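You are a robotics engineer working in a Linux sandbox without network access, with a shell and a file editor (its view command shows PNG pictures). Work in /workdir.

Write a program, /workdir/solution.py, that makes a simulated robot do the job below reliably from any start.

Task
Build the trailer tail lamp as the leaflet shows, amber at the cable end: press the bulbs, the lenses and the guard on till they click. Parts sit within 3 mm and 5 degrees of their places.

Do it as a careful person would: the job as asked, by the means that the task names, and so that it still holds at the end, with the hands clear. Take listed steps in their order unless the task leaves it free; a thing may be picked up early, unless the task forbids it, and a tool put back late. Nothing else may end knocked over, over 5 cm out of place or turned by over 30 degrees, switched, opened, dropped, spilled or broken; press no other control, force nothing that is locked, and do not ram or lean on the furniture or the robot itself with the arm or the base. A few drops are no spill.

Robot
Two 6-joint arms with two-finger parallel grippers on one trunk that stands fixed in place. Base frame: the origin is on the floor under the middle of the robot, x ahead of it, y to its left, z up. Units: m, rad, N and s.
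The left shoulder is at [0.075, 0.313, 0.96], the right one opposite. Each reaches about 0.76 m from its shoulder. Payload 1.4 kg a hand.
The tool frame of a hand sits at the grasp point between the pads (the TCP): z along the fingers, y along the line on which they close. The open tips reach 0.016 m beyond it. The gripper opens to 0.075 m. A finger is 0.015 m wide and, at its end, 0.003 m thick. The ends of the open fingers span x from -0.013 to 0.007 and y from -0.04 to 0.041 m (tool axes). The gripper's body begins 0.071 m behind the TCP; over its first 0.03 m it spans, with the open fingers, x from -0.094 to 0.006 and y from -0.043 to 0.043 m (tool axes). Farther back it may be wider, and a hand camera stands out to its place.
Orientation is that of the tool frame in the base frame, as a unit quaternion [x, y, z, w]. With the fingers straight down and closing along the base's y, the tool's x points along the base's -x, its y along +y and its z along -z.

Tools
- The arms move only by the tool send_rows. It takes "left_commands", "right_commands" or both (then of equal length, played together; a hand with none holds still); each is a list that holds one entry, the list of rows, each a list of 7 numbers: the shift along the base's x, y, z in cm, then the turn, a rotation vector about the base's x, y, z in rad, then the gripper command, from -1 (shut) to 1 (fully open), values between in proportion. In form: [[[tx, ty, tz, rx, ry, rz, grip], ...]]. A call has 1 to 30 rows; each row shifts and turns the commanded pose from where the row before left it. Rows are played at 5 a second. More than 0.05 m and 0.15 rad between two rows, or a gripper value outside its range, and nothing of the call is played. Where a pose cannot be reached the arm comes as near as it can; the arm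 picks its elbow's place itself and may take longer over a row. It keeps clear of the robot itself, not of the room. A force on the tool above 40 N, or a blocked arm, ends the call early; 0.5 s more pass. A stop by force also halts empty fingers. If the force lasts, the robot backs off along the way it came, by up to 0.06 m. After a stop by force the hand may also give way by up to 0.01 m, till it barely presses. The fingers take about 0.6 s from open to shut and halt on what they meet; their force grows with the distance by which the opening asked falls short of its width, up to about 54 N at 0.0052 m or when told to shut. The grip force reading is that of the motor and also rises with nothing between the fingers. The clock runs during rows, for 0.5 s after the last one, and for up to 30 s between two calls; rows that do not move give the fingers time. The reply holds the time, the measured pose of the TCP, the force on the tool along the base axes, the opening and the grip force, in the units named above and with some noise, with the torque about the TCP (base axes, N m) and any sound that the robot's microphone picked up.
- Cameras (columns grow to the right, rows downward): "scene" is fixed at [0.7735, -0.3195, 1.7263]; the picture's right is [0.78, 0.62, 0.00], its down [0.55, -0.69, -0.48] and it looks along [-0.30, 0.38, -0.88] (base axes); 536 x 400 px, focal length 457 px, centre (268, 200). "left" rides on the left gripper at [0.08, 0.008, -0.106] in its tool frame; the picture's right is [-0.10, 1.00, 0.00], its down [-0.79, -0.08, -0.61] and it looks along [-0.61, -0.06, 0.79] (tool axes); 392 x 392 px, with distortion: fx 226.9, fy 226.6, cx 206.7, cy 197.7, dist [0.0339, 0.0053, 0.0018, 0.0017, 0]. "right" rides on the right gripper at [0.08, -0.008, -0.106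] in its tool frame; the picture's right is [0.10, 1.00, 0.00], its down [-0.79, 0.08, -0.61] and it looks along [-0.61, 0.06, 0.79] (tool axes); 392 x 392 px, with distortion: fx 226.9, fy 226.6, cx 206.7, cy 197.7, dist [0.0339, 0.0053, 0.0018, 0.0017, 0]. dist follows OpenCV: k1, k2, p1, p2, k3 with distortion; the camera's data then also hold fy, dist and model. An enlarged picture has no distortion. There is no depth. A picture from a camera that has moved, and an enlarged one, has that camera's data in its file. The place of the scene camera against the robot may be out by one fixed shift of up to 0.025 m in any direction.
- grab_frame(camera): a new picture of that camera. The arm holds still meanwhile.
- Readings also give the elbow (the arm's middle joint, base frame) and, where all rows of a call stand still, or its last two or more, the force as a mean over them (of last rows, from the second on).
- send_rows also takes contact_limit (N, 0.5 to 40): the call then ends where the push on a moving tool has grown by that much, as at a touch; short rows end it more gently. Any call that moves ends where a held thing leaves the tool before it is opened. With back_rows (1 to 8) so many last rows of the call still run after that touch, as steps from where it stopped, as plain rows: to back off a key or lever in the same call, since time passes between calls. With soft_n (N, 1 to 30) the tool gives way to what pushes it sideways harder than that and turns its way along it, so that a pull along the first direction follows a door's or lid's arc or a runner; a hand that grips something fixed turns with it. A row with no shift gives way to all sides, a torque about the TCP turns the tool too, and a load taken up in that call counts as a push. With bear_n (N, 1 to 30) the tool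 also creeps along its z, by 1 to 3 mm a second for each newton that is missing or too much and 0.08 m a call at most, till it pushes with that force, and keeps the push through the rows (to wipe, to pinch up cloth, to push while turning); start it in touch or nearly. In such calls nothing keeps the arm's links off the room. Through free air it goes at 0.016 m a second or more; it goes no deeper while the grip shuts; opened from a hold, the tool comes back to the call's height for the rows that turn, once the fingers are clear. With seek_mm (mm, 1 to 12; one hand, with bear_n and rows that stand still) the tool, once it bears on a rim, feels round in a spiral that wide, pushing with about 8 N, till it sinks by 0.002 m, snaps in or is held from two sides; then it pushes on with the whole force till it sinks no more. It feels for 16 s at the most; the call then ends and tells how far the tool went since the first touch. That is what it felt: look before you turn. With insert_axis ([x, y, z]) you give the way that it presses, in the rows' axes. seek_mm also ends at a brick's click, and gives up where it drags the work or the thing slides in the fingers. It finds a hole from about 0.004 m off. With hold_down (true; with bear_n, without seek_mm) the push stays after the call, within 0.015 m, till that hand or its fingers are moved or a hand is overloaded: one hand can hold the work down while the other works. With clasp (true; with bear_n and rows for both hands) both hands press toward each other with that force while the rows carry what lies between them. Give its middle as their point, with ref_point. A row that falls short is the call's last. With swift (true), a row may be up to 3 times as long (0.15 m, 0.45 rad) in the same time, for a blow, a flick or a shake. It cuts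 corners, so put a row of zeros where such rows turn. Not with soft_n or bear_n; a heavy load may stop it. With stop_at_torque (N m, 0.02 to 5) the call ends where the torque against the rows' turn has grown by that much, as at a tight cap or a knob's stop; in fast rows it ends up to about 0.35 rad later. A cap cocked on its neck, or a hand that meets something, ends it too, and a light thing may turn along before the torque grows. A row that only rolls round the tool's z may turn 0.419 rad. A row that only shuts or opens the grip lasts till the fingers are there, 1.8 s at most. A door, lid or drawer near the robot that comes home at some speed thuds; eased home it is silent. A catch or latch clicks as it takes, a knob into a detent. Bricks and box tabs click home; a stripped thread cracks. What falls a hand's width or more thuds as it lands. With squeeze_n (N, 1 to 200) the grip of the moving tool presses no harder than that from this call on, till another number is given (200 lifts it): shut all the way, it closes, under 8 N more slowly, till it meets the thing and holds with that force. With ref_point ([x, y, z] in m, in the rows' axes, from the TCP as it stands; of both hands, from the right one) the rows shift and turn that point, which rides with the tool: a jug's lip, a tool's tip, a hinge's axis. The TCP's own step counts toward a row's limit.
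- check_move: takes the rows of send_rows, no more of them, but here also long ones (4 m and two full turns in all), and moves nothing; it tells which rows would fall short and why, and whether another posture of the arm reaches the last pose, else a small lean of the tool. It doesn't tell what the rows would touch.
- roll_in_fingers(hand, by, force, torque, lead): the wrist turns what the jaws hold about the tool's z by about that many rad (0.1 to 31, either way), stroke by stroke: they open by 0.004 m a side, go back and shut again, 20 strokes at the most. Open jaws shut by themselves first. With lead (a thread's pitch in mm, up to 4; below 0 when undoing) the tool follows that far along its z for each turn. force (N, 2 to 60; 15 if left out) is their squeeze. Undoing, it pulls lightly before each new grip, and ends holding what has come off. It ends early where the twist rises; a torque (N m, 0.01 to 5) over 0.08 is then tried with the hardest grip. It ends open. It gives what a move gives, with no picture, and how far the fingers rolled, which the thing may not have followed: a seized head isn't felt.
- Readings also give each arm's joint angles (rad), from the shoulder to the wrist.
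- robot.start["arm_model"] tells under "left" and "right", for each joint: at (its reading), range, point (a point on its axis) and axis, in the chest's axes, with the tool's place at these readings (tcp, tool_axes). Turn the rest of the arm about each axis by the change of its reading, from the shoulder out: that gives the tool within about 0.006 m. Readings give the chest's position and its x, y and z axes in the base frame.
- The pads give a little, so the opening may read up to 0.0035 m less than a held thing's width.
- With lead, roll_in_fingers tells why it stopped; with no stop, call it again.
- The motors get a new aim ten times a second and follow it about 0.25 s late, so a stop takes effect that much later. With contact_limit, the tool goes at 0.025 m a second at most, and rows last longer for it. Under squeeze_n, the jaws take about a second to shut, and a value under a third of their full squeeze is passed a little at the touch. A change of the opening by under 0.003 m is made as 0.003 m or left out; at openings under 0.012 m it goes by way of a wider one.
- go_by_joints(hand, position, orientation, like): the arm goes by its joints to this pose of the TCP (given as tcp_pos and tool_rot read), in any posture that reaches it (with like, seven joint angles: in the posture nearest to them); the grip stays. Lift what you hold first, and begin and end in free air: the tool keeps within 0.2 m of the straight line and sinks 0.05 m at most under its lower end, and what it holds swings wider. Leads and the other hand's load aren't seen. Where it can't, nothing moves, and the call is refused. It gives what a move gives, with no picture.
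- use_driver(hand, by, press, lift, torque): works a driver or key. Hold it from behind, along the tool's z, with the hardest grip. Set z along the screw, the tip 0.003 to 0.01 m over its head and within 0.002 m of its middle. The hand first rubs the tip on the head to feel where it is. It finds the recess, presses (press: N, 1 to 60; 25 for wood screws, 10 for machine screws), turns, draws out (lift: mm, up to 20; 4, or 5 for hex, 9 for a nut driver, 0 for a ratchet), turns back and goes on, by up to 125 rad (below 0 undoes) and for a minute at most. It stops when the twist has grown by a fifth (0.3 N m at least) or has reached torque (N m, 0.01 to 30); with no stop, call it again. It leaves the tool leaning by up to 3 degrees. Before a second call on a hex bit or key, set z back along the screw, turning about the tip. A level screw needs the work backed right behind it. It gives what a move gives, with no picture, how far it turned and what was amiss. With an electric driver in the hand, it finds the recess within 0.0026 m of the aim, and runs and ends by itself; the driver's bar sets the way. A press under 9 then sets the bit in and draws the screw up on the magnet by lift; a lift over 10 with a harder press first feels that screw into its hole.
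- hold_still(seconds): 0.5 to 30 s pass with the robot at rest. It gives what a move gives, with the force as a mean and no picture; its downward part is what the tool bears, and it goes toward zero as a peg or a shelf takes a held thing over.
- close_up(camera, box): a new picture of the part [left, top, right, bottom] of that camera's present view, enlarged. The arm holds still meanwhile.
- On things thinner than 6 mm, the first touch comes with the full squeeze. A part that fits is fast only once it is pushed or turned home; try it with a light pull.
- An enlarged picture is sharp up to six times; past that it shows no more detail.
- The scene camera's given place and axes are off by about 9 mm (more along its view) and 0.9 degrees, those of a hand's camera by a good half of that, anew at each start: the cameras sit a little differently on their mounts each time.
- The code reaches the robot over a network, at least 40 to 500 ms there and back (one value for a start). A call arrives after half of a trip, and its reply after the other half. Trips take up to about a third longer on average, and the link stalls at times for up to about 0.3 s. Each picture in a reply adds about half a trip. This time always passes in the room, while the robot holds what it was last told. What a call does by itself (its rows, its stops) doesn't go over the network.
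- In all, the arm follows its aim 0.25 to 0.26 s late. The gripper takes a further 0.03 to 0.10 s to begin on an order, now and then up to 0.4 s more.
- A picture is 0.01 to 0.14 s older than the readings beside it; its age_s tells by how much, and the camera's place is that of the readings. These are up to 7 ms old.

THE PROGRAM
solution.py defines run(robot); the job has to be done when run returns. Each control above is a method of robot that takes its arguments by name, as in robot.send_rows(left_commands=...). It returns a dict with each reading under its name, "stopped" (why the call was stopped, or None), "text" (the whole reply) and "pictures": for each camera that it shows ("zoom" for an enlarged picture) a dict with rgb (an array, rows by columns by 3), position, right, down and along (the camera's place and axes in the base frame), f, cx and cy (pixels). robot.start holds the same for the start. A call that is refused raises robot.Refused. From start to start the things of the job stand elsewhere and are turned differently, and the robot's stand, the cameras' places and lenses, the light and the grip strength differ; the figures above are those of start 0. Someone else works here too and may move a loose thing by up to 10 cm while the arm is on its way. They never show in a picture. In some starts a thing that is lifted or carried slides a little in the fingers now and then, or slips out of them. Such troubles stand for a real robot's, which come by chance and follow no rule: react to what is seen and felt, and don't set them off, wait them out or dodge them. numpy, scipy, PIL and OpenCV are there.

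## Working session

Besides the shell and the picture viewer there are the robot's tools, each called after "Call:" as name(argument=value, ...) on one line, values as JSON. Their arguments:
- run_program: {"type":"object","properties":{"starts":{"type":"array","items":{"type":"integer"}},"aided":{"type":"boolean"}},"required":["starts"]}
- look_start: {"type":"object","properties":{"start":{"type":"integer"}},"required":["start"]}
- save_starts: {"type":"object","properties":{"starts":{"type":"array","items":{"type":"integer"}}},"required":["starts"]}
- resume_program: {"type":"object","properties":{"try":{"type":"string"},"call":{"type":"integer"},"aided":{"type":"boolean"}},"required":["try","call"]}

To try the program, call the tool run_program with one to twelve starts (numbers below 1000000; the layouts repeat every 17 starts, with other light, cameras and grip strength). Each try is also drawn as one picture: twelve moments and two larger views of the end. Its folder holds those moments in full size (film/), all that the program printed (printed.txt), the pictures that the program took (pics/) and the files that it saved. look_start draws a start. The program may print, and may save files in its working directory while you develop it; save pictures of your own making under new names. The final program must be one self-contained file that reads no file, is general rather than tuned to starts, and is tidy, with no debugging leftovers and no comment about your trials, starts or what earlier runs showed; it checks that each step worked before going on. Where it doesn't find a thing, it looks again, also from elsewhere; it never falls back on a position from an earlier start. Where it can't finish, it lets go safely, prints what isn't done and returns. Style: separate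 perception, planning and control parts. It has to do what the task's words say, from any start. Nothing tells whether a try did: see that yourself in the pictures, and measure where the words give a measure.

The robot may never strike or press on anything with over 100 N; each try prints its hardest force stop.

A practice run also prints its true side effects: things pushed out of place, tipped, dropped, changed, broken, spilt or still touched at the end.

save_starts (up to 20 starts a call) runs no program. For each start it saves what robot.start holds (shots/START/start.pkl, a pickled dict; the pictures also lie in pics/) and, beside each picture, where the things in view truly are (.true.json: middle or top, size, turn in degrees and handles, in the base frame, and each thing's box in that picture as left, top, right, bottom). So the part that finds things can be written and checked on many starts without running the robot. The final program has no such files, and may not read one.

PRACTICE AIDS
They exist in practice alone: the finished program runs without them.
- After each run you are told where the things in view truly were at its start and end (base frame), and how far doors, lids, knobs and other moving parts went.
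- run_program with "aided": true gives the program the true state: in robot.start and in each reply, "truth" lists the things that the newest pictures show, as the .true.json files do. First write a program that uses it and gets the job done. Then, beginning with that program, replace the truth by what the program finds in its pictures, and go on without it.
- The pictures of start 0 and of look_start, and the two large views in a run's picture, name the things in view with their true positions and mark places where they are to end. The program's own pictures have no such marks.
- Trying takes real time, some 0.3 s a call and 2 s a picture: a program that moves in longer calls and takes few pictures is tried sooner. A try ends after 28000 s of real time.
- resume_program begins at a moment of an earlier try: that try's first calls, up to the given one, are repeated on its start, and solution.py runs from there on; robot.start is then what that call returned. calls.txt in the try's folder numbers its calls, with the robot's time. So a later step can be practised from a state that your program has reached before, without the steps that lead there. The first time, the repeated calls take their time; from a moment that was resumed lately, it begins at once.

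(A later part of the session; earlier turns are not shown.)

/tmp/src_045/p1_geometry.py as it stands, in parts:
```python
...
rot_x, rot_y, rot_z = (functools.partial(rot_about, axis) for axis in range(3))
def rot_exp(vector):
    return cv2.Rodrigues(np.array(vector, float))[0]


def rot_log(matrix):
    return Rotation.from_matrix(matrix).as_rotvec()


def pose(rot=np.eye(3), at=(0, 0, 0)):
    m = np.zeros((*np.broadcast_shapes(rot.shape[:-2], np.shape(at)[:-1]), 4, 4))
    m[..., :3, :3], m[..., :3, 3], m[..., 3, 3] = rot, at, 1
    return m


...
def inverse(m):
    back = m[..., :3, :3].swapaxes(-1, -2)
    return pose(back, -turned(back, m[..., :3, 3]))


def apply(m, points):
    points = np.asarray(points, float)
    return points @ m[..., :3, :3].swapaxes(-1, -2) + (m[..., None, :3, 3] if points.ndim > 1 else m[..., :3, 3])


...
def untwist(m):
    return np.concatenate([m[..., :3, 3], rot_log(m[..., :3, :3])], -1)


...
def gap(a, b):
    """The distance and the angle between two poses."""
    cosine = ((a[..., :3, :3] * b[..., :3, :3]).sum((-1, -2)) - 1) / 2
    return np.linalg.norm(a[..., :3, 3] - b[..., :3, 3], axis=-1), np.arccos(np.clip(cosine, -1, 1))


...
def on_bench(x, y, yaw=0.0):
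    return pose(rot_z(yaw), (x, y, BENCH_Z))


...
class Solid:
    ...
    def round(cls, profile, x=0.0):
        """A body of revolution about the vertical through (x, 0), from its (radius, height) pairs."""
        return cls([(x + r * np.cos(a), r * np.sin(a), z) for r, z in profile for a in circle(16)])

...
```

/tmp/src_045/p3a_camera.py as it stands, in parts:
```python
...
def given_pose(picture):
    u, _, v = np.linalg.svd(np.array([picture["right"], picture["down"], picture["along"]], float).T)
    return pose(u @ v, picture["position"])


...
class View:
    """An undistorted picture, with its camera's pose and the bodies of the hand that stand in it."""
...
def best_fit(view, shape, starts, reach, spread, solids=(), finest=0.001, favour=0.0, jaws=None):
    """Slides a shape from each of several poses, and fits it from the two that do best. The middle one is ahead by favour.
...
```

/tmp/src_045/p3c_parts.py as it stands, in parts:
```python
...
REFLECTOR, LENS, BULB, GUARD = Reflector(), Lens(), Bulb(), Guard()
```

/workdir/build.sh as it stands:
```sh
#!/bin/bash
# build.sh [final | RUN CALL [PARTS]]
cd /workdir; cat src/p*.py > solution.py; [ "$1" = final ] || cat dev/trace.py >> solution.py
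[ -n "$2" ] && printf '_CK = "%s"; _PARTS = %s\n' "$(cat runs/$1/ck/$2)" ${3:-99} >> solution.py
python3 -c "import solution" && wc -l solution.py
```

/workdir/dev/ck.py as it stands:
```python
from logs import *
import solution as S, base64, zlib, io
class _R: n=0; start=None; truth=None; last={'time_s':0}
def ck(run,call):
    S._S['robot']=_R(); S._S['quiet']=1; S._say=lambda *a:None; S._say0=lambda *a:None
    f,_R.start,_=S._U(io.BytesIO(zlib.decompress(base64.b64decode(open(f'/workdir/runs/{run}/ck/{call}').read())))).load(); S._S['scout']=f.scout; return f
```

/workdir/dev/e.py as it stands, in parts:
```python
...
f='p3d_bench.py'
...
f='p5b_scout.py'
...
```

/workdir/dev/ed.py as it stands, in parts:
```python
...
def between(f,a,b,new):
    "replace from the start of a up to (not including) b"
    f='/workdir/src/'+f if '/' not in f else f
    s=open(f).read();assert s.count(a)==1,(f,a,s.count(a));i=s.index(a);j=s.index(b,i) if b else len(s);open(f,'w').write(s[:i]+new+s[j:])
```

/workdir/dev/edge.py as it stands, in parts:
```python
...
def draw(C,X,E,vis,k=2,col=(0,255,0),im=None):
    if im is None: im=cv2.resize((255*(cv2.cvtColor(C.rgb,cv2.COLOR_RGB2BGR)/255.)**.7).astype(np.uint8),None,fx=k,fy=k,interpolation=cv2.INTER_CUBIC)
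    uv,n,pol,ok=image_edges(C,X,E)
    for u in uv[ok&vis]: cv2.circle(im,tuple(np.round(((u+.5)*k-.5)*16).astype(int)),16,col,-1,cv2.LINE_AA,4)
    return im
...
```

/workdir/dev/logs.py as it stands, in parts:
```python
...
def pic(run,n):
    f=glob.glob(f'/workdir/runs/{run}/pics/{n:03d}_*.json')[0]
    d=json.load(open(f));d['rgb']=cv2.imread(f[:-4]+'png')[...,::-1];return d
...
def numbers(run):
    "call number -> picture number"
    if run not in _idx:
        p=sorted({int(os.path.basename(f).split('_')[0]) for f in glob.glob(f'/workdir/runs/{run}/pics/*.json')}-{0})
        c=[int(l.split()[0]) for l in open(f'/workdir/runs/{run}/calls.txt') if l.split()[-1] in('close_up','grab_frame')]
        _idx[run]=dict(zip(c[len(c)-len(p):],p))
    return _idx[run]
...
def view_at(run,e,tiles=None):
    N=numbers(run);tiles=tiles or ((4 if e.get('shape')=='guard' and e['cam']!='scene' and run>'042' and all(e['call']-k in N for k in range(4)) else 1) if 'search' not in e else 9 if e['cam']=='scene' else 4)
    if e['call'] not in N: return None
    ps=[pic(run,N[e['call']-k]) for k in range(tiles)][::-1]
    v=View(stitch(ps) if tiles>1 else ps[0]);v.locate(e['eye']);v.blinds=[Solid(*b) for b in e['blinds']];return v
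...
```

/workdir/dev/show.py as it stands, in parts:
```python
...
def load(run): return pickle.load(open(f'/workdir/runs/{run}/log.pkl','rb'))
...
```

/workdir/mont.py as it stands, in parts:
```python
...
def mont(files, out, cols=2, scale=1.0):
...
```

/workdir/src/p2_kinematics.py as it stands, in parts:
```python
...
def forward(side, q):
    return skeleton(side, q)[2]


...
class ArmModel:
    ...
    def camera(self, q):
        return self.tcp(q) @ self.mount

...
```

View /workdir/v/a.png

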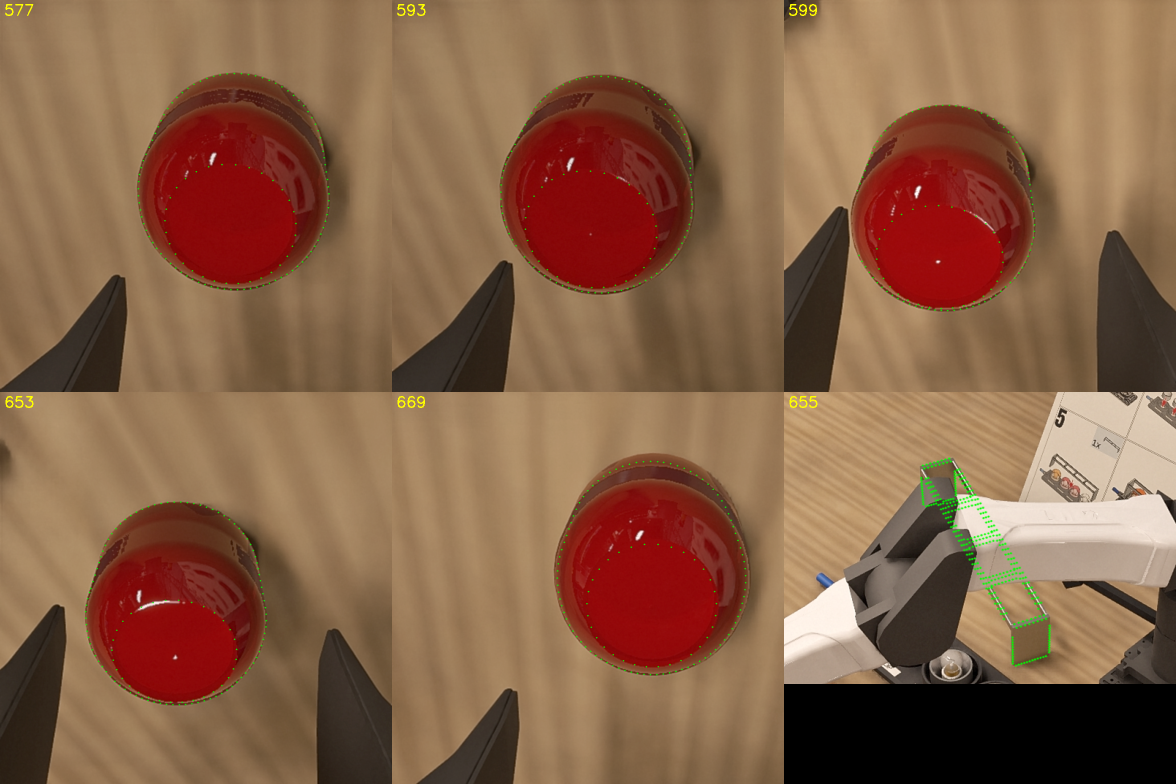

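```bash
cd /workdir/dev; python - <<'EOF'
from ck import *
np.set_printoptions(precision=1,suppress=True,linewidth=200)
run='046_start107';L=load(run);f=ck(run,701);m=f.scout.arms['right'].model
last={}
for e in L:
    if 560<e['call']<700 and e.get('shape')=='lens':
        if e['call'] not in last or e['quality']>last[e['call']]['quality']: last[e['call']]=e
for c,e in last.items():
    p=pic(run,numbers(run)[c]);g=given_pose(p);k=forward('right',e['q'])@m.given_mount
    rel=apply(inverse(e['eye']),e['fit'][:3,3])
    print(c,np.round(e['q'],3).tolist(),untwist(inverse(k)@g)*1000,'rel',rel*1000,'seen',e['fit'][:3,3]*1000,'axis',e['fit'][:2,2]*1000,p.get('age_s'))
EOF
sed -n '590,594p;666,670p' ../runs/046_start107/calls.txt
```

```text
577 [-0.518, 1.08, 0.757, 1.201, -0.016, 1.201] [-0.1 -0.  -0.3 -0.3  1.7 -0.2] rel [-12.7 -64.6 204.5] seen [ 541.7 -475.6  743.9] axis [-11.1   8.4] 0.045
593 [-0.504, 1.155, 0.634, 1.265, -0.011, 1.304] [ 0.2 -0.1  0.1 -0.1  0.6 -0.2] rel [-19.  -59.  201.8] seen [ 545.9 -473.8  744.1] axis [-7.7  3.7] 0.036
599 [-0.519, 1.031, 0.981, 1.042, -0.035, 1.326] [ 0.1  0.2 -0.2  0.5  0.4  1. ] rel [-12.1 -33.7 191.8] seen [ 533.6 -479.3  741.8] axis [-7.5  7.6] 0.016
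615 [-0.518, 1.134, 0.668, 1.242, -0.017, 1.148] [ 0.2  0.  -0.2 -0.3 -0.1  0.7] rel [-10.3 -64.7 198.7] seen [ 545.5 -473.9  745. ] axis [-15.7   5.7] 0.024
620 [-0.344, 1.103, 0.761, 1.212, -0.027, -1.279] [ 0.1  0.1  0.1  1.3  0.3 -0.3] rel [  7.3 -50.8 202.7] seen [ 544.8 -472.4  743.8] axis [-11.2   2.3] 0.016
647 [-0.503, 1.044, 0.848, 1.162, -0.017, 1.678] [ 0.2 -0.  -0.1 -0.5  0.7  0.8] rel [-27.1 -46.5 213.2] seen [ 538.2 -476.5  743.4] axis [-7.1  8.9] 0.032
653 [-0.534, 0.93, 1.159, 0.96, -0.033, 1.634] [ 0.  -0.2 -0.4  0.2  1.8 -0.2] rel [ -8.  -35.1 196.2] seen [ 528.4 -481.5  740.6] axis [-0.3 10.6] 0.034
669 [-0.527, 1.159, 0.602, 1.278, -0.018, 1.048] [ 0.2 -0.2 -0.3  0.6  0.7 -0.2] rel [ -4.  -72.9 198.5] seen [ 547.8 -473.7  744.2] axis [-13.2   6. ] 0.018
673 [-0.504, 1.122, 0.733, 1.221, -0.024, 1.072] [-0.2 -0.2 -0.1  0.5  0.6 -0.7] rel [ -3.4 -47.5 202. ] seen [ 543.2 -476.   743.9] axis [-13.6   7.3] 0.045
676 [-0.518, 1.06, 0.914, 1.068, -0.037, 1.083] [ 0.1 -0.3 -0.1 -0.7  1.4 -1. ] rel [ -9.1 -39.4 190.4] seen [ 536.1 -478.5  741.8] axis [-10.4   7.2] 0.031
679 [-0.524, 1.049, 0.941, 1.058, -0.026, 1.055] [ 0.2 -0.2  0.  -1.2  0.8  0.2] rel [ -3.4 -40.4 188.7] seen [ 534.6 -479.3  741. ] axis [-3.9  7. ] 0.026
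685 [-0.53, 1.04, 0.96, 1.052, -0.028, 1.105] [ 0.2 -0.2 -0.1 -0.5  0.5  0.5] rel [ -2.8 -40.4 188.6] seen [ 533.8 -479.7  740.8] axis [-1.1  7.2] 0.025
688 [-0.525, 1.042, 0.85, 1.164, -0.025, 1.018] [ 0.1 -0.2 -0.1 -0.3 -0.2 -0.2] rel [  2.2 -56.6 207.8] seen [ 537.9 -478.3  741.9] axis [-5.5  5.1] 0.031
691 [-0.523, 1.079, 0.881, 1.092, -0.032, 0.989] [ 0.2 -0.3 -0.4 -1.1  0.5 -0.8] rel [ -0.6 -42.1 186.1] seen [ 538.  -476.5  742.8] axis [-10.1   7.7] 0.027
693 [-0.52, 1.069, 0.905, 1.076, -0.036, 0.974] [-0.1 -0.2 -0.  -0.2  0.4 -0.6] rel [ -2.2 -38.6 188. ] seen [ 536.9 -477.9  742.6] axis [-9.4  8.6] 0.014
696 [-0.52, 1.063, 0.911, 1.072, -0.03, 0.988] [ 0.1  0.2 -0.2  0.3  0.2  1.4] rel [ -3.  -40.5 188.5] seen [ 536.2 -478.5  742.2] axis [-7.1  8.8] 0.04
590 1246.3 s close_up
591 1255.7 s send_rows
592 1256.5 s send_rows
593 1256.6 s close_up
594 1259.8 s send_rows
666 1396.3 s close_up
667 1405.6 s send_rows
668 1406.4 s send_rows
669 1406.5 s close_up
670 1407.8 s send_rows
```

```bash
cd /workdir/dev; python - <<'EOF'
from ck import *
np.set_printoptions(precision=1,suppress=True,linewidth=200)
run='046_start107';L=load(run);f=ck(run,701);m=f.scout.arms['right'].model
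last={}
for e in L:
    if 560<e['call']<700 and e.get('shape')=='lens':
        if e['call'] not in last or e['quality']>last[e['call']]['quality']: last[e['call']]=e
for c,e in last.items():
    p=pic(run,numbers(run)[c]);g=given_pose(p)
    rel=apply(inverse(e['eye']),e['fit'][:3,3])
    v=view_at(run,e);ft=best_fit(v,LENS,[e['fit']],0.004,[0.02,0.02,0.02,0.1,0.1,0.1],(),0.0007)
    print(c,round(e['q'][2],2),'raw',apply(g,rel)*1000,'model',apply(m.camera(e['q']),rel)*1000,'free',ft.pose[:3,3]*1000,ft.pose[:2,2]*1000,round(ft.support,2))
EOF
```

```text
577 0.76 raw [ 524.6 -514.3  741. ] model [ 541.7 -475.6  743.9] free [ 541.9 -474.7  746.1] [-12.3  15.3] 0.92
593 0.63 raw [ 528.  -511.9  740.2] model [ 545.9 -473.8  744.1] free [ 547.  -472.6  747.4] [-17.  15.] 0.87
599 0.98 raw [ 513.4 -517.8  738.9] model [ 533.6 -479.3  741.8] free [ 533.8 -478.8  742.9] [-5.4 14.8] 0.83
615 0.67 raw [ 528.  -512.7  741.9] model [ 545.5 -473.9  745. ] free [ 545.7 -473.   747.5] [-17.  13.] 0.93
620 0.76 raw [ 530.7 -500.2  737.6] model [ 544.8 -472.4  743.8] free [ 544.7 -473.3  745.6] [-17.1   6. ] 0.81
647 0.85 raw [ 519.5 -513.7  740. ] model [ 538.2 -476.5  743.4] free [ 538.8 -475.9  744.9] [-3.8 13.9] 0.94
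653 1.16 raw [ 508.1 -519.7  739. ] model [ 528.4 -481.5  740.6] free [ 528.6 -481.2  741.3] [ 0.7 15.1] 0.86
669 0.6 raw [ 531.2 -512.5  741.2] model [ 547.8 -473.7  744.2] free [ 548.  -472.3  748.3] [-20.5  15.5] 0.93
673 0.73 raw [ 524.7 -514.   740.1] model [ 543.2 -476.   743.9] free [ 543.3 -474.7  746.7] [-17.3  16.6] 0.94
676 0.91 raw [ 517.1 -517.1  738.5] model [ 536.1 -478.5  741.8] free [ 536.2 -477.8  743.1] [-12.6  12.6] 0.9
679 0.94 raw [ 515.6 -518.6  737.9] model [ 534.6 -479.3  741. ] free [ 534.9 -478.3  743.1] [-10.1  13.3] 0.86
685 0.96 raw [ 514.4 -518.9  737.9] model [ 533.8 -479.7  740.8] free [ 534.3 -478.5  743.2] [-8.9 14. ] 0.91
688 0.85 raw [ 520.6 -517.5  739. ] model [ 537.9 -478.3  741.9] free [ 538.  -476.9  745. ] [-12.6  14. ] 0.9
691 0.88 raw [ 518.9 -515.4  739.8] model [ 538.  -476.5  742.8] free [ 537.9 -475.9  744.1] [-11.8  13.4] 0.92
693 0.9 raw [ 517.6 -516.9  739.3] model [ 536.9 -477.9  742.6] free [ 536.8 -477.3  743.8] [-11.2  14.6] 0.86
696 0.91 raw [ 517.2 -517.5  739.2] model [ 536.2 -478.5  742.2] free [ 536.2 -477.8  743.6] [-9.4 15.2] 0.91
```

```bash
cd /workdir/dev; cat > st.py <<'EOF'
from logs import *
np.set_printoptions(precision=0,suppress=True,linewidth=200)
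for d in sorted(glob.glob('/workdir/runs/04[456]*')):
    run=os.path.basename(d);L=load(run);last={}
    for e in L:
        if e.get('shape') in('lens','reflector','guard') and e['cam']!='scene' and not e['held'] and e['support']>0.7:
            if e['call'] not in last or e['quality']>last[e['call']]['quality']: last[e['call']]=e
    E=list(last.values())
    for a,b in zip(E,E[1:]):
        if a['cam']==b['cam'] and a['shape']==b['shape'] and b['call']-a['call']<12 and gap(a['fit'],b['fit'])[0]<0.03 and abs(a['q'][5]-b['q'][5])<0.2 and min(a['q'][2],b['q'][2])<1.0 and abs(a['q'][2]-b['q'][2])>0.1:
            dq=b['q']-a['q'];dp=rot_z(-a['q'][0])@(b['fit'][:3,3]-a['fit'][:3,3])
            print(run[-8:],a['call'],a['cam'][0],a['shape'][:3],np.round(a['q'],2).tolist(),'dq2 %.2f'%dq[2],'dp',dp*1000)
EOF
python st.py
```

```text
_start81 533 r len [-0.54, 1.04, 0.87, 1.01, -0.25, -0.74] dq2 0.14 dp [-0.  0. -0.]
_start82 616 r len [0.46, 1.49, 0.59, -0.1, 0.24, 1.69] dq2 0.23 dp [-15.  -1.  -2.]
_start82 619 r len [0.46, 1.46, 0.83, -0.36, 0.23, 1.68] dq2 0.21 dp [-17.   1.   0.]
_start82 678 l gua [-0.26, 1.02, 0.74, 1.25, -0.3, -1.05] dq2 0.11 dp [ 1. -2. -1.]
_start85 592 r len [0.49, 1.39, 0.46, 0.26, -0.15, -0.09] dq2 0.21 dp [-0. -0.  1.]
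_start85 598 r len [0.49, 1.3, 0.66, 0.15, -0.13, -0.08] dq2 -0.19 dp [ 0.  0. -1.]
_start85 601 r len [0.49, 1.38, 0.47, 0.26, -0.14, -0.08] dq2 0.11 dp [-3. -1.  1.]
_start85 613 r len [0.49, 1.34, 0.81, -0.1, 0.13, 1.64] dq2 0.16 dp [-14.  -4.  -1.]
_start85 616 r len [0.48, 1.34, 0.97, -0.28, 0.13, 1.65] dq2 0.16 dp [-16.  -9.   0.]
_start86 654 r len [-0.51, 1.03, 0.87, 1.15, 0.01, 1.67] dq2 -0.11 dp [ 3. -1.  0.]
_start86 658 r len [-0.52, 1.08, 0.75, 1.21, 0.01, 1.75] dq2 0.19 dp [-5.  1. -1.]
_start87 578 r len [0.22, 1.44, 0.7, -0.39, 0.22, 1.65] dq2 0.16 dp [-15.  -1.  -1.]
_start87 583 r len [0.22, 1.5, 0.87, -0.63, 0.22, 1.64] dq2 0.21 dp [-20.   0.  -0.]
_start87 642 l len [-0.29, 1.31, 0.76, 0.15, 0.07, -1.53] dq2 0.20 dp [-9.  5. -2.]
_start87 645 l len [-0.29, 1.29, 0.96, -0.06, 0.02, -1.55] dq2 0.14 dp [-13.   8.   0.]
_start88 132 r ref [0.43, 1.08, 0.92, 0.38, 0.04, 0.09] dq2 0.11 dp [ 0. -0. -0.]
_start88 179 r gua [-0.08, 1.05, 0.71, 1.02, -0.01, -0.05] dq2 0.17 dp [-1. -0. -0.]
_start88 678 r gua [-0.13, 0.98, 0.83, 1.14, 0.02, -0.04] dq2 0.14 dp [ 0.  0. -0.]
_start89 626 r len [-0.63, 1.05, 0.83, 1.28, 0.01, 1.75] dq2 0.14 dp [ 0.  0. -0.]
_start89 668 r len [-0.29, 1.1, 0.78, 0.72, 0.0, -0.03] dq2 0.19 dp [-0.  0. -0.]
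_start89 719 r gua [0.22, 0.89, 0.98, 1.12, 0.01, 0.02] dq2 0.16 dp [-0.  0. -0.]
_start90 693 r gua [0.2, 0.91, 0.94, 0.9, 0.15, 0.58] dq2 0.14 dp [-3. -1. -2.]
_start95 587 r len [-0.34, 1.1, 0.86, 0.5, -0.27, -0.23] dq2 0.10 dp [-0. -0.  1.]
_start96 137 r ref [0.37, 1.01, 0.93, 0.91, -0.21, -0.57] dq2 0.10 dp [-1. -0. -0.]
_start97 614 r len [0.37, 1.02, 0.91, 0.78, -0.39, -0.81] dq2 0.11 dp [-0.  0.  0.]
_start98 611 r len [-0.21, 1.18, 0.81, 0.35, 0.04, 0.02] dq2 0.12 dp [ 2.  2. -2.]
_start98 659 r gua [0.26, 1.05, 0.75, 0.92, 0.18, 0.3] dq2 0.18 dp [ 2.  1. -2.]
_start99 579 r len [0.45, 1.49, 0.57, -0.11, 0.22, 1.68] dq2 0.30 dp [-22.   0.  -0.]
_start99 582 r len [0.45, 1.44, 0.87, -0.38, 0.22, 1.67] dq2 0.22 dp [-20.  -0.  -0.]
_start99 638 l gua [-0.27, 1.02, 0.73, 1.26, -0.31, -1.05] dq2 0.10 dp [ 1. -2. -1.]
start100 644 l gua [-0.4, 1.04, 0.72, 1.24, -0.3, -1.1] dq2 0.17 dp [-0. -0. -0.]
start102 622 r len [0.51, 1.33, 0.83, -0.07, 0.22, 1.68] dq2 0.17 dp [-15.  -3.  -1.]
start102 625 r len [0.5, 1.32, 0.99, -0.27, 0.21, 1.67] dq2 0.18 dp [-19.  -9.  -0.]
start103 119 r ref [0.6, 1.04, 0.88, 0.6, -0.24, -0.48] dq2 0.10 dp [-3.  3. -0.]
start103 623 r len [-0.53, 1.08, 0.75, 1.22, 0.01, 1.79] dq2 0.22 dp [-5.  1. -1.]
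start104 600 r len [0.23, 1.5, 0.69, -0.43, 0.24, 1.64] dq2 0.17 dp [-17.   2.  -1.]
start104 603 r len [0.22, 1.5, 0.86, -0.62, 0.22, 1.64] dq2 0.21 dp [-20.  -0.  -1.]
start104 613 r len [0.24, 1.36, 0.45, 0.41, 0.01, 0.0] dq2 0.23 dp [-8. -5. -3.]
start104 617 r len [0.26, 1.26, 0.67, 0.16, 0.03, 0.03] dq2 0.13 dp [-2. -3. -2.]
start104 680 l len [-0.3, 1.29, 0.8, 0.14, 0.05, -1.53] dq2 0.15 dp [-10.   6.  -2.]
start104 683 l len [-0.29, 1.3, 0.95, -0.05, 0.06, -1.53] dq2 0.15 dp [-15.   8.  -0.]
start104 764 r len [1.16, 1.18, 0.74, 0.27, 0.17, 0.14] dq2 -0.11 dp [-1.  0.  0.]
start104 811 r gua [0.7, 0.98, 0.9, 0.49, -0.03, -0.05] dq2 0.10 dp [-0.  0. -0.]
start104 853 r gua [1.01, 1.04, 0.85, 0.4, 0.11, 0.11] dq2 0.12 dp [-0.  1.  0.]
start106 554 r len [-0.63, 1.04, 0.86, 1.25, 0.01, 1.75] dq2 0.10 dp [ 0. -0. -0.]
start106 593 r len [-0.29, 1.07, 0.85, 0.66, -0.01, -0.05] dq2 0.11 dp [-0.  0.  0.]
start107 593 r len [-0.5, 1.16, 0.63, 1.26, -0.01, 1.3] dq2 0.35 dp [ -8. -11.  -2.]
start107 647 r len [-0.5, 1.04, 0.85, 1.16, -0.02, 1.68] dq2 0.31 dp [-6. -9. -3.]
start107 669 r len [-0.53, 1.16, 0.6, 1.28, -0.02, 1.05] dq2 0.13 dp [-3. -4. -0.]
start107 673 r len [-0.5, 1.12, 0.73, 1.22, -0.02, 1.07] dq2 0.18 dp [-5. -6. -2.]
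```

```bash
cd /workdir && cat > solution.py <<'EOF'
def run(robot):
    print(robot.start["text"])
    for d in ([0,0,0],[-1,0.5,0],[-1,0.5,0],[-1,0.5,0],[-1,0.5,0]):
        r = robot.send_rows(right_commands=[[[v/3 for v in d]+[0,0,0,0.8667]]*3+[[0,0,0,0,0,0,0.8667]]*4])
        print({k:v for k,v in r.items() if k.startswith('right') or k.startswith('chest')})
        robot.grab_frame(camera="right")
    robot.grab_frame(camera="scene")
EOF
```

```text
(no output)
```

Call:
resume_program(try="046_start107", call=668)

```text
start 107: the program ran to its end; ended at 1417 s after 11 calls; force stops 0; side effects: none; picture: runs/048_start107/film.png
truly, at the start (base frame, m): tail lamp housing middle [0.43, -0.26, 0.757], turned -90.0 degrees; reflector middle [0.455, 0.118, 0.751], turned 71.0 degrees; reflector middle [0.475, -0.011, 0.751], turned 131.0 degrees; reflector middle [0.573, 0.06, 0.751], turned 157.0 degrees; reflector middle [0.305, -0.074, 0.751], turned 159.0 degrees; amber bulb middle [0.363, -0.326, 0.751], turned -26.0 degrees; amber lens middle [0.369, -0.629, 0.763], turned 131.0 degrees; clear bulb middle [0.365, -0.188, 0.75], turned -16.0 degrees; red lens middle [0.507, -0.501, 0.763], turned -47.0 degrees; clear bulb middle [0.317, -0.458, 0.75], turned -63.0 degrees; red lens middle [0.404, -0.514, 0.763], turned -94.0 degrees; clear bulb middle [0.261, -0.242, 0.75], turned -143.0 degrees; white lens middle [0.628, -0.526, 0.763], turned 118.0 degrees; stone guard middle [0.577, -0.206, 0.771], turned -112.0 degrees
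truly, at the end (base frame, m): tail lamp housing middle [0.431, -0.26, 0.757], turned -90.0 degrees; reflector middle [0.431, -0.313, 0.769], turned -97.0 degrees; reflector middle [0.432, -0.246, 0.769], turned -3.0 degrees; reflector middle [0.43, -0.382, 0.769], turned 11.0 degrees; reflector middle [0.432, -0.178, 0.769], turned 1.0 degrees; amber bulb middle [0.432, -0.178, 0.778], turned 46.0 degrees; clear bulb middle [0.431, -0.382, 0.778], turned 112.0 degrees; red lens middle [0.507, -0.501, 0.763], turned -47.0 degrees; clear bulb middle [0.431, -0.314, 0.778], turned 113.0 degrees; red lens middle [0.431, -0.246, 0.785], turned 122.0 degrees; clear bulb middle [0.431, -0.246, 0.778], turned 100.0 degrees; white lens middle [0.628, -0.526, 0.763], turned 118.0 degrees; stone guard middle [0.577, -0.206, 0.771], turned -112.0 degrees; leaflet middle [0.806, -0.351, 0.873], turned -85.0 degrees
e': 0.2, 'right_joint angles': [-0.527, 1.159, 0.0, 0.602, 1.278, 1.553, 1.049], 'right_elbow': [0.2859, -0.4321, 1.0661], "right joints allow a turn about the tool's z of": [0.873, -0.175], 'chest position': [-0.0, 0.0, 0.96], 'chest axes': [[1.0, 0.0, 0.0], [0.0, 1.0, 0.0], [0.0, 0.0, 1.0]]}
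{'right_tcp_pos': [0.514, -0.5211, 0.827], 'right_tool_rot': [0.709, 0.704, 0.018, 0.036], 'right_contact_force': [7.6, -4.6, 0.3], 'right_mean force': [8.23, -5.1, -0.38], 'right_wrist_torque': [0.02, 0.08, -0.04], 'right_width': 0.0702, 'right_grip_force': 0.2, 'right_joint angles': [-0.534, 1.094, 0.0, 0.771, 1.197, 1.553, 1.044], 'right_elbow': [0.2789, -0.4301, 1.0809], "right joints allow a turn about the tool's z of": [0.873, -0.698], 'chest position': [-0.0, 0.0, 0.96], 'chest axes': [[1.0, 0.0, 0.0], [0.0, 1.0, 0.0], [0.0, 0.0, 1.0]]}
{'right_tcp_pos': [0.5028, -0.5188, 0.8277], 'right_tool_rot': [0.71, 0.703, 0.017, 0.036], 'right_contact_force': [7.9, -6.1, 0.0], 'right_mean force': [8.46, -5.87, -0.27], 'right_wrist_torque': [-0.05, 0.12, -0.06], 'right_width': 0.0702, 'right_grip_force': 0.0, 'right_joint angles': [-0.541, 1.023, 0.0, 0.904, 1.136, 1.555, 1.04], 'right_elbow': [0.2699, -0.426, 1.0979], "right joints allow a turn about the tool's z of": [0.873, -3.142], 'chest position': [-0.0, 0.0, 0.96], 'chest axes': [[1.0, 0.0, 0.0], [0.0, 1.0, 0.0], [0.0, 0.0, 1.0]]}
{'right_tcp_pos': [0.4923, -0.5139, 0.8268], 'right_tool_rot': [0.709, 0.704, 0.017, 0.036], 'right_contact_force': [5.9, -5.5, -1.0], 'right_mean force': [7.94, -5.77, -0.62], 'right_wrist_torque': [-0.07, 0.09, 0.01], 'right_width': 0.0702, 'right_grip_force': 0.1, 'right_joint angles': [-0.543, 0.958, 0.0, 1.028, 1.079, 1.557, 1.037], 'right_elbow': [0.262, -0.4221, 1.1119], "right joints allow a turn about the tool's z of": [0.873, -3.142], 'chest position': [-0.0, 0.0, 0.96], 'chest axes': [[1.0, 0.0, 0.0], [0.0, 1.0, 0.0], [0.0, 0.0, 1.0]]}
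{'right_tcp_pos': [0.4828, -0.507, 0.8267], 'right_tool_rot': [0.708, 0.705, 0.017, 0.036], 'right_contact_force': [6.6, -3.9, -0.7], 'right_mean force': [7.54, -5.17, -0.42], 'right_wrist_torque': [0.01, 0.06, 0.02], 'right_width': 0.0702, 'right_grip_force': 0.1, 'right_joint angles': [-0.541, 0.901, 0.0, 1.136, 1.028, 1.555, 1.035], 'right_elbow': [0.2551, -0.417, 1.1241], "right joints allow a turn about the tool's z of": [0.873, -3.142], 'chest position': [-0.0, 0.0, 0.96], 'chest axes': [[1.0, 0.0, 0.0], [0.0, 1.0, 0.0], [0.0, 0.0, 1.0]]}
```

```bash
cd /workdir && ./build.sh >/dev/null; head -c 1500 runs/048_start107/printed.txt | grep -i "right"|cut -c1-200; cd dev; python - <<'EOF'
from ck import *
np.set_printoptions(precision=1,suppress=True,linewidth=200)
run='048_start107'
ns=sorted(int(os.path.basename(f)[:3]) for f in glob.glob(f'/workdir/runs/{run}/pics/*right.json'))
ims=[]
for n in ns:
    p=pic(run,n);v=View(p)
    ft=best_fit(v,LENS,[on_bench(0.52,-0.515,0)],0.03,[0.02,0.02,0.01,0.05,0.05,0.1],(),0.0007)
    print(n,v.eye*1000,ft.pose[:3,3]*1000,ft.pose[:2,2]*1000,ft.support);ims.append(draw(v,LENS,ft.pose,1))
sc=cv2.imread(glob.glob(f'/workdir/runs/{run}/pics/*scene.png')[-1]);ims.append(cv2.resize(sc,(392,392)))
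mont(ims,'/workdir/v/a.png',3,1)
EOF
```

```text
right_tcp_pos: [0.5273, -0.5242, 0.8377]
right_tool_rot: [0.707, 0.705, 0.022, 0.048]
right_contact_force: [0.6, 1.5, 0.7]
right_mean force: [-1.26, 1.09, 0.18]
right_wrist_torque: [-0.04, 0.03, -0.06]
right_width: 0.0702
right_grip_force: 0.0
right_joint angles: [-0.527, 1.159, 0.0, 0.602, 1.278, 1.553, 1.049]
right_elbow: [0.2859, -0.4321, 1.0661]
right joints allow a turn about the tool's z of: [0.873, -0.175]
{'right_tcp_pos': [0.5273, -0.5242, 0.8377], 'right_tool_rot': [0.707, 0.705, 0.022, 0.048], 'right_contact_force': [-0.4, 1.1, 0.3], 'right_mean force': [-0.88, 1.11, 0.34], 'right_wrist_torque': [-0
{'right_tcp_pos': [0.514, -0.5211, 0.827], 'right_tool_rot': [0.709, 0.704
723 [ 509.3 -441.3  939.1] [ 531.3 -513.4  737.9] [-98.6   2.9] 0.6016260162601627
725 [ 498.4 -439.1  929.5] [ 525.  -515.1  736.5] [-103.4    7.7] 0.5645161290322581
727 [ 488.1 -436.8  929.9] [ 520.8 -517.9  734.2] [-97.4   6. ] 0.6612903225806451
729 [ 477.4 -431.6  929.3] [ 515.9 -520.5  733.5] [-85.6  -1.7] 0.656
731 [ 467.6 -424.5  929.3] [ 514.7 -521.3  735. ] [-85.5  -1.6] 0.6984126984126984
```

View /workdir/v/a.png

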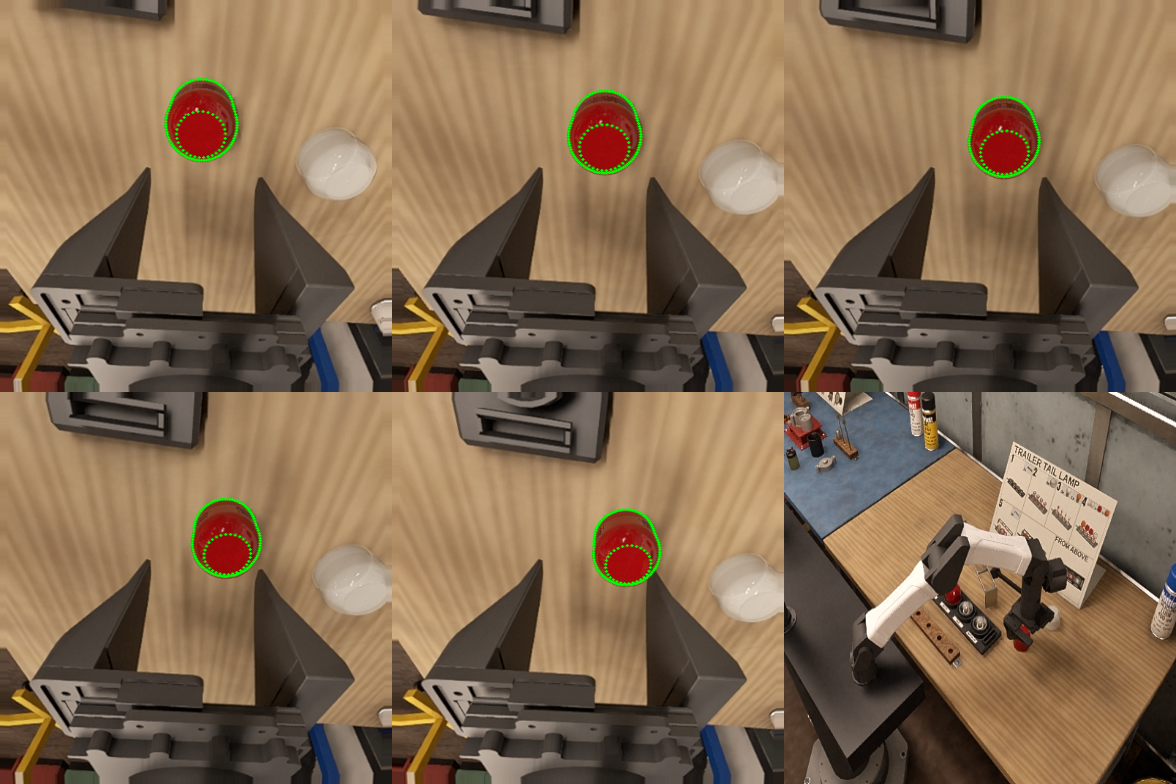

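```bash
cd /workdir/dev; cat > dr.py <<'EOF'
from ck import *
np.set_printoptions(precision=0,suppress=True,linewidth=200)
for run in sys.argv[1:]:
    d='/workdir/runs/'+run;out={'left':[],'right':[]}
    for c in sorted(os.listdir(d+'/ck'),key=int):
        f=ck(run,c)
        for s,a in f.scout.arms.items():
            e=(forward(s,a.q)[:3,3]-a.command[:3,3])*1000
            t='(%.0f,%.0f,%.0f)'%tuple(e)
            if not out[s] or out[s][-1].split(':')[1]!=t: out[s].append(c+':'+t)
    for s in out: print(run,s,' '.join(out[s]))
EOF
python dr.py 046_start107 046_start104
```

```text
046_start107 left 76:(-0,3,-1) 229:(1,0,3) 242:(-2,5,-13) 258:(-0,4,-16) 278:(1,2,-1)
046_start107 right 76:(-3,1,1) 86:(-4,-4,-7) 100:(-4,-3,-10) 116:(-5,-4,-15) 130:(-4,-3,-9) 145:(-5,-4,-17) 161:(-4,-3,-7) 168:(-1,1,10) 183:(-6,-4,-20) 199:(-4,-2,-8) 214:(-4,-1,-8) 222:(-2,-5,-12) 229:(1,-4,-2) 278:(-2,-2,-10) 289:(-0,-4,-3) 305:(-2,-4,-7) 324:(-1,-3,-9) 335:(0,-0,-8) 344:(1,-4,-10) 357:(2,-6,-12) 373:(2,-4,-7) 396:(2,-2,-8) 409:(3,-5,-7) 418:(2,-7,-15) 431:(3,-8,-13) 460:(3,-4,-9) 476:(5,-1,-10) 489:(5,1,-13) 502:(3,-3,-10) 520:(5,-3,-10) 532:(5,0,-13) 545:(5,-3,-9) 561:(6,-2,-9) 577:(11,-3,1) 599:(10,-4,3) 615:(9,-2,-3) 630:(13,-5,9) 653:(13,-6,7) 669:(11,-4,1) 670:(0,0,0) 685:(1,-0,4) 701:(-5,4,-19) 715:(-6,2,-12) 730:(-5,2,-12) 733:(-1,4,3) 739:(0,2,3) 742:(1,3,4) 757:(-5,7,-23) 769:(-6,2,-12) 784:(-4,4,-14) 805:(-8,2,-24) 825:(-4,3,-14)
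046_start104 left 69:(1,1,0) 81:(-5,-0,-7) 94:(-3,3,-8) 109:(-4,2,-3) 121:(-4,4,-11) 136:(-5,1,-10) 149:(-5,4,-15) 163:(-5,0,-4) 174:(-5,2,-6) 189:(-1,1,-6) 221:(-4,5,-12) 231:(-5,4,-6) 251:(-4,5,-9) 268:(-4,5,-12) 283:(-3,5,-2) 334:(-4,5,-15) 345:(-4,6,-11) 355:(-5,5,-6) 368:(-5,1,-6) 382:(-5,7,-14) 395:(-6,6,-17) 415:(-4,4,-3) 527:(-5,3,-13) 541:(-4,4,-4) 585:(-5,4,-15) 594:(-4,5,-4) 688:(-5,-0,-11) 702:(-6,4,-17) 714:(-7,7,-19) 723:(-5,7,-19) 733:(-4,7,-16) 745:(-3,6,-12) 757:(-6,4,-3) 764:(-2,2,-0)
046_start104 right 69:(-0,-1,0) 189:(-3,-3,-17) 205:(-4,-1,-14) 221:(-0,-2,0) 283:(-5,2,-12) 297:(-3,-3,-14) 312:(-1,-2,-11) 334:(2,-2,-1) 415:(1,1,6) 427:(-1,-3,-10) 436:(-1,-0,-10) 448:(-3,1,-11) 466:(-0,-1,-13) 482:(1,1,-2) 495:(-3,1,-16) 508:(1,-1,-11) 527:(2,-2,2) 541:(-5,-0,-17) 563:(-4,-1,-11) 585:(2,-3,2) 594:(1,2,7) 608:(2,-2,-8) 613:(1,3,-1) 617:(3,3,12) 629:(-4,1,-19) 637:(-4,0,-12) 653:(-3,-0,-12) 671:(3,2,8) 688:(1,-1,3) 764:(0,3,11) 776:(-1,-0,-10) 790:(-2,1,-10) 804:(0,2,-2) 825:(-8,-3,-25) 839:(-1,2,-13) 846:(-2,3,-10) 867:(-5,-5,-28) 887:(1,2,-8)
```

```bash
cd /workdir && cat > solution.py <<'EOF'
import numpy as np
def run(robot):
    def show(tag, r): print(tag, r["time_s"], r["right_tcp_pos"], r["right_tool_rot"], r["stopped"])
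    Z = [0,0,0,0,0,0,1]
    def go(rows): return robot.send_rows(right_commands=[rows])
    def seat():
        return go([[-1,-1,1,0,0,0.05,1]]*2+[[.5,.5,-.5,0,0,-0.025,1]]*4+[Z]*4)
    show("start", robot.start)
    show("seat", seat()); show("seat", seat())
    for k in range(5): go([[0.004,0,0,0,0,0,1]]*30)
    show("x+6mm", seat())
    for k in range(5): go([[0,0,0,0,0,0.0004,1]]*30)
    show("rz+.06", seat())
    for k in range(5): go([[0.1044,0,0,0,0,0.0104,1]]*10+[[-0.522,0,0,0,0,-0.052,1]]*2+[Z]*3)
    show("same", seat())
    for k in range(10): go([[0,0,0,0,0,0,-1]]); go([Z])
    show("after grips", seat())
    for k in range(10): robot.send_rows(right_commands=[[[0,0,0,0,0,0,-1]]], squeeze_n=15); go([Z])
    show("after squeezes", seat())
    for k in range(20): go([[0,3,0,0.1,0.05,0.08,1]]*3+[[3,0,0,0,0,0,1]]*3+[[0,-3,0,-0.1,-0.05,-0.08,1]]*3+[[-3,0,0,0,0,0,1]]*3+[Z]*3)
    show("after loops", seat())
    for k in range(3):
        r = robot.go_by_joints(hand="right", position=robot.start["right_tcp_pos"], orientation=robot.start["right_tool_rot"], like=r0 if k else robot.start["right_joint angles"])
        r0 = r["right_joint angles"]
        show("joints", r); show("seat", seat())
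    print(r["text"][-400:])
    print(robot.check_move(right_commands=[[[0,0,1,0,0,0,1]]]))
EOF
```

```text
(no output)
```

Call:
resume_program(try="046_start107", call=0)

```text
refused: call: 1 to 843 in that try
```

Call:
resume_program(try="046_start107", call=1)

```text
start 107: the program ran to its end; ended at 281 s after 90 calls; force stops 0; side effects: none; picture: runs/049_start107/film.png
truly, at the start (base frame, m): tail lamp housing middle [0.43, -0.26, 0.757], turned -90.0 degrees; reflector middle [0.455, 0.118, 0.751], turned 71.0 degrees; reflector middle [0.475, -0.011, 0.751], turned 131.0 degrees; reflector middle [0.573, 0.06, 0.751], turned 157.0 degrees; reflector middle [0.305, -0.074, 0.751], turned 159.0 degrees; amber bulb middle [0.363, -0.326, 0.751], turned -26.0 degrees; amber lens middle [0.369, -0.629, 0.763], turned 131.0 degrees; clear bulb middle [0.365, -0.188, 0.75], turned -16.0 degrees; red lens middle [0.507, -0.501, 0.763], turned -47.0 degrees; clear bulb middle [0.317, -0.458, 0.75], turned -63.0 degrees; red lens middle [0.404, -0.514, 0.763], turned -94.0 degrees; clear bulb middle [0.261, -0.242, 0.75], turned -143.0 degrees; white lens middle [0.628, -0.526, 0.763], turned 118.0 degrees; stone guard middle [0.577, -0.206, 0.771], turned -112.0 degrees
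truly, at the end (base frame, m): tail lamp housing middle [0.43, -0.26, 0.757], turned -90.0 degrees; reflector middle [0.455, 0.118, 0.751], turned 71.0 degrees; reflector middle [0.475, -0.011, 0.751], turned 131.0 degrees; reflector middle [0.573, 0.06, 0.751], turned 157.0 degrees; reflector middle [0.305, -0.074, 0.751], turned 159.0 degrees; amber bulb middle [0.363, -0.326, 0.751], turned -26.0 degrees; amber lens middle [0.369, -0.629, 0.763], turned 131.0 degrees; clear bulb middle [0.365, -0.188, 0.75], turned -16.0 degrees; red lens middle [0.507, -0.501, 0.763], turned -47.0 degrees; clear bulb middle [0.317, -0.458, 0.75], turned -63.0 degrees; red lens middle [0.404, -0.514, 0.763], turned -94.0 degrees; clear bulb middle [0.261, -0.242, 0.75], turned -143.0 degrees; white lens middle [0.628, -0.526, 0.763], turned 118.0 degrees; stone guard middle [0.577, -0.206, 0.771], turned -112.0 degrees; end cover middle [0.435, 0.655, 0.755], turned -90.0 degrees; field yoke middle [0.45, 0.765, 0.774], turned -90.0 degrees
start 6.6 [0.2742, -0.4208, 0.9604] [0.002, 1.0, -0.002, 0.007] None
seat 9.1 [0.2744, -0.4221, 0.9635] [0.001, 1.0, -0.004, 0.013] None
seat 11.7 [0.2743, -0.4209, 0.9618] [0.001, 1.0, -0.002, 0.009] None
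x+6mm 47.1 [0.2748, -0.4218, 0.9636] [0.001, 1.0, -0.004, 0.014] None
rz+.06 82.7 [0.2731, -0.423, 0.9644] [-0.028, 1.0, -0.002, 0.01] None
same 103.2 [0.2713, -0.4208, 0.9627] [-0.028, 1.0, -0.002, 0.007] None
after grips 130.3 [0.272, -0.4216, 0.9637] [-0.026, 1.0, -0.004, 0.013] None
after squeezes 197.1 [0.2722, -0.4213, 0.9645] [-0.029, 0.999, -0.003, 0.011] None
after loops 271.3 [0.2716, -0.422, 0.9633] [-0.026, 1.0, -0.003, 0.011] None
joints 272.1 [0.2718, -0.4198, 0.9593] [-0.001, 1.0, 0.001, 0.004] None
seat 274.6 [0.2743, -0.4217, 0.9627] [0.0, 1.0, -0.002, 0.009] None
joints 275.4 [0.2739, -0.4215, 0.9625] [0.0, 1.0, -0.001, 0.009] None
seat 278.0 [0.2735, -0.4217, 0.9642] [-0.001, 1.0, -0.002, 0.01] None
joints 278.8 [0.2741, -0.4222, 0.9637] [-0.001, 1.0, -0.003, 0.011] None
seat 281.3 [0.2741, -0.4207, 0.9647] [0.001, 1.0, -0.003, 0.011] None
pos: [0.2741, -0.4222, 0.9637]
right_tool_rot: [-0.001, 1.0, -0.003, 0.011]
right_contact_force: [0.1, -1.1, 1.8]
right_wrist_torque: [0.01, 0.01, 0.04]
right_width: 0.0746
right_grip_force: 0.1
right_joint angles: [-0.445, 0.031, 0.0, 1.854, 1.234, 1.566, -0.447]
right_elbow: [0.0861, -0.3118, 1.224]
chest position: [-0.0, 0.0, 0.96]
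chest axes: [[1.0, 0.0, 0.0], [0.0, 1.0, 0.0], [0.0, 0.0, 1.0]]
{'stopped': None, 'text': 'every row is in reach', 'every row is in reach': '', 'pictures': {}}
```

```bash
cd /workdir && ./build.sh >/dev/null; grep -n "^def " src/p1_geometry.py | tr '\n' ' '; grep -n "blend(" src/*.py dev/trace.py; for d in runs/04[456]_*; do grep -E "scene guard|LOST guard| search " $d/trace.txt | grep -B1 -A1 "LOST guard" | sed -E 's/ +/ /g; s/(len|ref|blo|bul|lea)[a-z]?[01]\.[0-9]+\([-0-9,]+\) //g; s/cpu.*//' | tr '\n' ' ' | sed "s/--/\n/g" | sed "s|^|${d##*start}: |" | cut -c1-200; [ -n "$(grep 'LOST guard' $d/trace.txt)" ] && echo; done; cat runs/04[456]_*/trace.txt | grep "scene guard" | awk '{print $4}' | sort -n | awk '{a[NR]=$1} END{print NR,a[1],a[int(NR*.01)],a[int(NR*.03)],a[int(NR*.1)],a[int(NR*.5)]}'
```

```text
10:def rot_about(axis, angle): 22:def rot_exp(vector): 26:def rot_log(matrix): 30:def pose(rot=np.eye(3), at=(0, 0, 0)): 36:def turned(rot, vector): 40:def inverse(m): 45:def apply(m, points): 50:def shifted(m, by): 54:def twist(x): 59:def untwist(m): 63:def blend(a, b, t): 68:def spun(m, centre, angles): 73:def gap(a, b): 79:def unit(v): 86:def angle_between(a, b): 90:def turn_between(a, b): 95:def heading(v): 99:def circle(count): 103:def on_bench(x, y, yaw=0.0): 107:def flat_distance(a, b): src/p1_geometry.py:63:def blend(a, b, t):
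src/p5a_arm.py:88:            rows += [(row, blend(last, m, (k + 1) / parts)) for k in range(parts)]
81:  194 scene guard 0.59 [-1.1 1.1 1.7]  205 !!! LOST guard [648.3 -89.9 740. ]  205 search [648. -90. 797.] gua0.89(648,-89) | miss []  
81:   684 scene guard 0.42 [ -0.9 13.6 -11. ]  695 !!! LOST guard [ 526.7 -158.6 761. ]  695 search [ 527. -159. 818.] | miss ['guard']  

86:  600 scene guard 0.20 [-0.8 -3.7 -4.1]  610 !!! LOST guard [ 511.9 -292.1 740. ]  610 search [ 512. -292. 797.] gua0.83(588,-313) | miss []  

87:  389 scene guard 0.52 [ 0.2 -0.5 1.3]  400 !!! LOST guard [546.6 98. 740. ]  400 search [547. 98. 797.] gua0.90(546,97) | miss ['bulbclear']  

88:  160 scene guard 0.19 [ 7. 5. 14.]  171 !!! LOST guard [ 517.2 -355.1 740. ]  171 search [ 517. -355. 797.] gua0.88(581,-315) | miss []  
88:   347 scene guard 0.43 [ 4.4 1.7 -4. ]  358 !!! LOST guard [ 523. -337.7 740. ]  358 search [ 523. -338. 797.] gua0.91(525,-336) | miss []  

89:  290 scene guard 0.48 [-2. 1.7 0.5]  301 !!! LOST guard [ 527. -183.2 740. ]  301 search [ 527. -183. 797.] gua0.81(517,-174) | miss []   304 scene guard 0.51 [ 5.3 -5. -7.3]  315 !!! LOST guard [

92:  388 scene guard 0.37 [3.6 1.8 3. ]  399 !!! LOST guard [ 530.7 -333.9 740. ]  399 search [ 531. -334. 797.] gua0.90(530,-333) | miss []  

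95:  390 scene guard 0.55 [ 1.4 2.1 -2.6]  400 !!! LOST guard [ 514.8 -288. 740. ]  400 search [ 515. -288. 797.] gua0.90(514,-288) | miss []  
95:   446 scene guard 0.36 [ 2.3 3.7 -3.4]  456 !!! LOST guard [ 514.6 -288.1 740. ]  456 search [ 515. -288. 797.] gua0.90(514,-288) | miss []  

98:  97 scene guard 0.43 [-5. 15.9 -5.7]  108 !!! LOST guard [ 628.8 -154.5 740. ]  108 search [ 629. -154. 797.] gua0.79(611,-202) | miss []  

107:  434 scene guard 0.53 [ 0.6 -3.2 2. ]  445 !!! LOST guard [ 600.7 -184.2 740. ]  445 search [ 601. -184. 797.] gua0.79(600,-184) | miss ['bulbclear']  
107:   563 scene guard 0.54 [-2.7 -2.7 2.9]  574 !!! LOST guard [ 600.8 -184.2 740. ]  574 search [ 601. -184. 797.] gua0.79(600,-184) | miss []   579 scene guard 0.55 [-1.7 -1.8 2. ]  590 !!! LOST gu
107:   633 scene guard 0.53 [-3. -1.8 3.1]  644 !!! LOST guard [ 600.4 -184.5 740. ]  644 search [ 600. -184. 797.] gua0.79(600,-184) | miss []   655 scene guard 0.56 [-3. -3.1 3.8]  666 !!! LOST guar

1009 0.19 0.50 0.69 0.80 0.90
```

```bash
cd /workdir && cp -r src /tmp/src_046 && sed -n 59,78p src/p1_geometry.py && grep -n "missing\|def _lose\|lose" dev/trace.py; cd dev && cat > e.py <<'EOF'
from ed import *
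between('p5a_arm.py','''        """Plays commanded poses, given in the frame of the readings."""''','''        for first in range(0, len(rows), 30):''','''        """Plays commanded poses, given in the frame of the readings. The rows are rounded as the robot rounds them."""
        rows, last = [], self.command
        for m in poses:
            for parts in range(int(np.divide(gap(m, last), (0.045, 0.14)).max()) + 1, 0, -1):
                shift, turn = np.round(np.divide([m[:3, 3] - last[:3, 3], rot_log(m[:3, :3] @ last[:3, :3].T)], parts), 4)
                last = pose(rot_exp(turn) @ last[:3, :3], last[:3, 3] + shift)
                rows.append(([float(v) for v in (*shift * 100, *turn, self.grip)], last))
''')
EOF
cat ed.py
```

```text
def untwist(m):
    return np.concatenate([m[..., :3, 3], rot_log(m[..., :3, :3])], -1)


def blend(a, b, t):
    turn = rot_log(b[:3, :3] @ a[:3, :3].T)
    return pose(rot_exp(turn * t) @ a[:3, :3], a[:3, 3] + t * (b[:3, 3] - a[:3, 3]))


def spun(m, centre, angles):
    """A pose, turned by each of the angles about the upright through centre."""
    return pose(rot_z(angles), centre) @ shifted(m, -centre)


def gap(a, b):
    """The distance and the angle between two poses."""
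    cosine = ((a[..., :3, :3] * b[..., :3, :3]).sum((-1, -2)) - 1) / 2
    return np.linalg.norm(a[..., :3, 3] - b[..., :3, 3], axis=-1), np.arccos(np.clip(cosine, -1, 1))


59:    _say('  search', _mm(centre).round(), _things(b), '| miss', [a.name + c for a, c in b.missing()], 'cpu %.0f' % _S['cpu'])
66:_wrap(Bench, 'lose', lambda s, p, refuted=False: _say('!!! LOST', p.shape.name, _mm(p.pose[:3, 3])))
def sub(f,a,b):
    f='/workdir/src/'+f if '/' not in f else f
    s=open(f).read();assert s.count(a)==1,(f,a,s.count(a));open(f,'w').write(s.replace(a,b))
def between(f,a,b,new):
    "replace from the start of a up to (not including) b"
    f='/workdir/src/'+f if '/' not in f else f
    s=open(f).read();assert s.count(a)==1,(f,a,s.count(a));i=s.index(a);j=s.index(b,i) if b else len(s);open(f,'w').write(s[:i]+new+s[j:])
```

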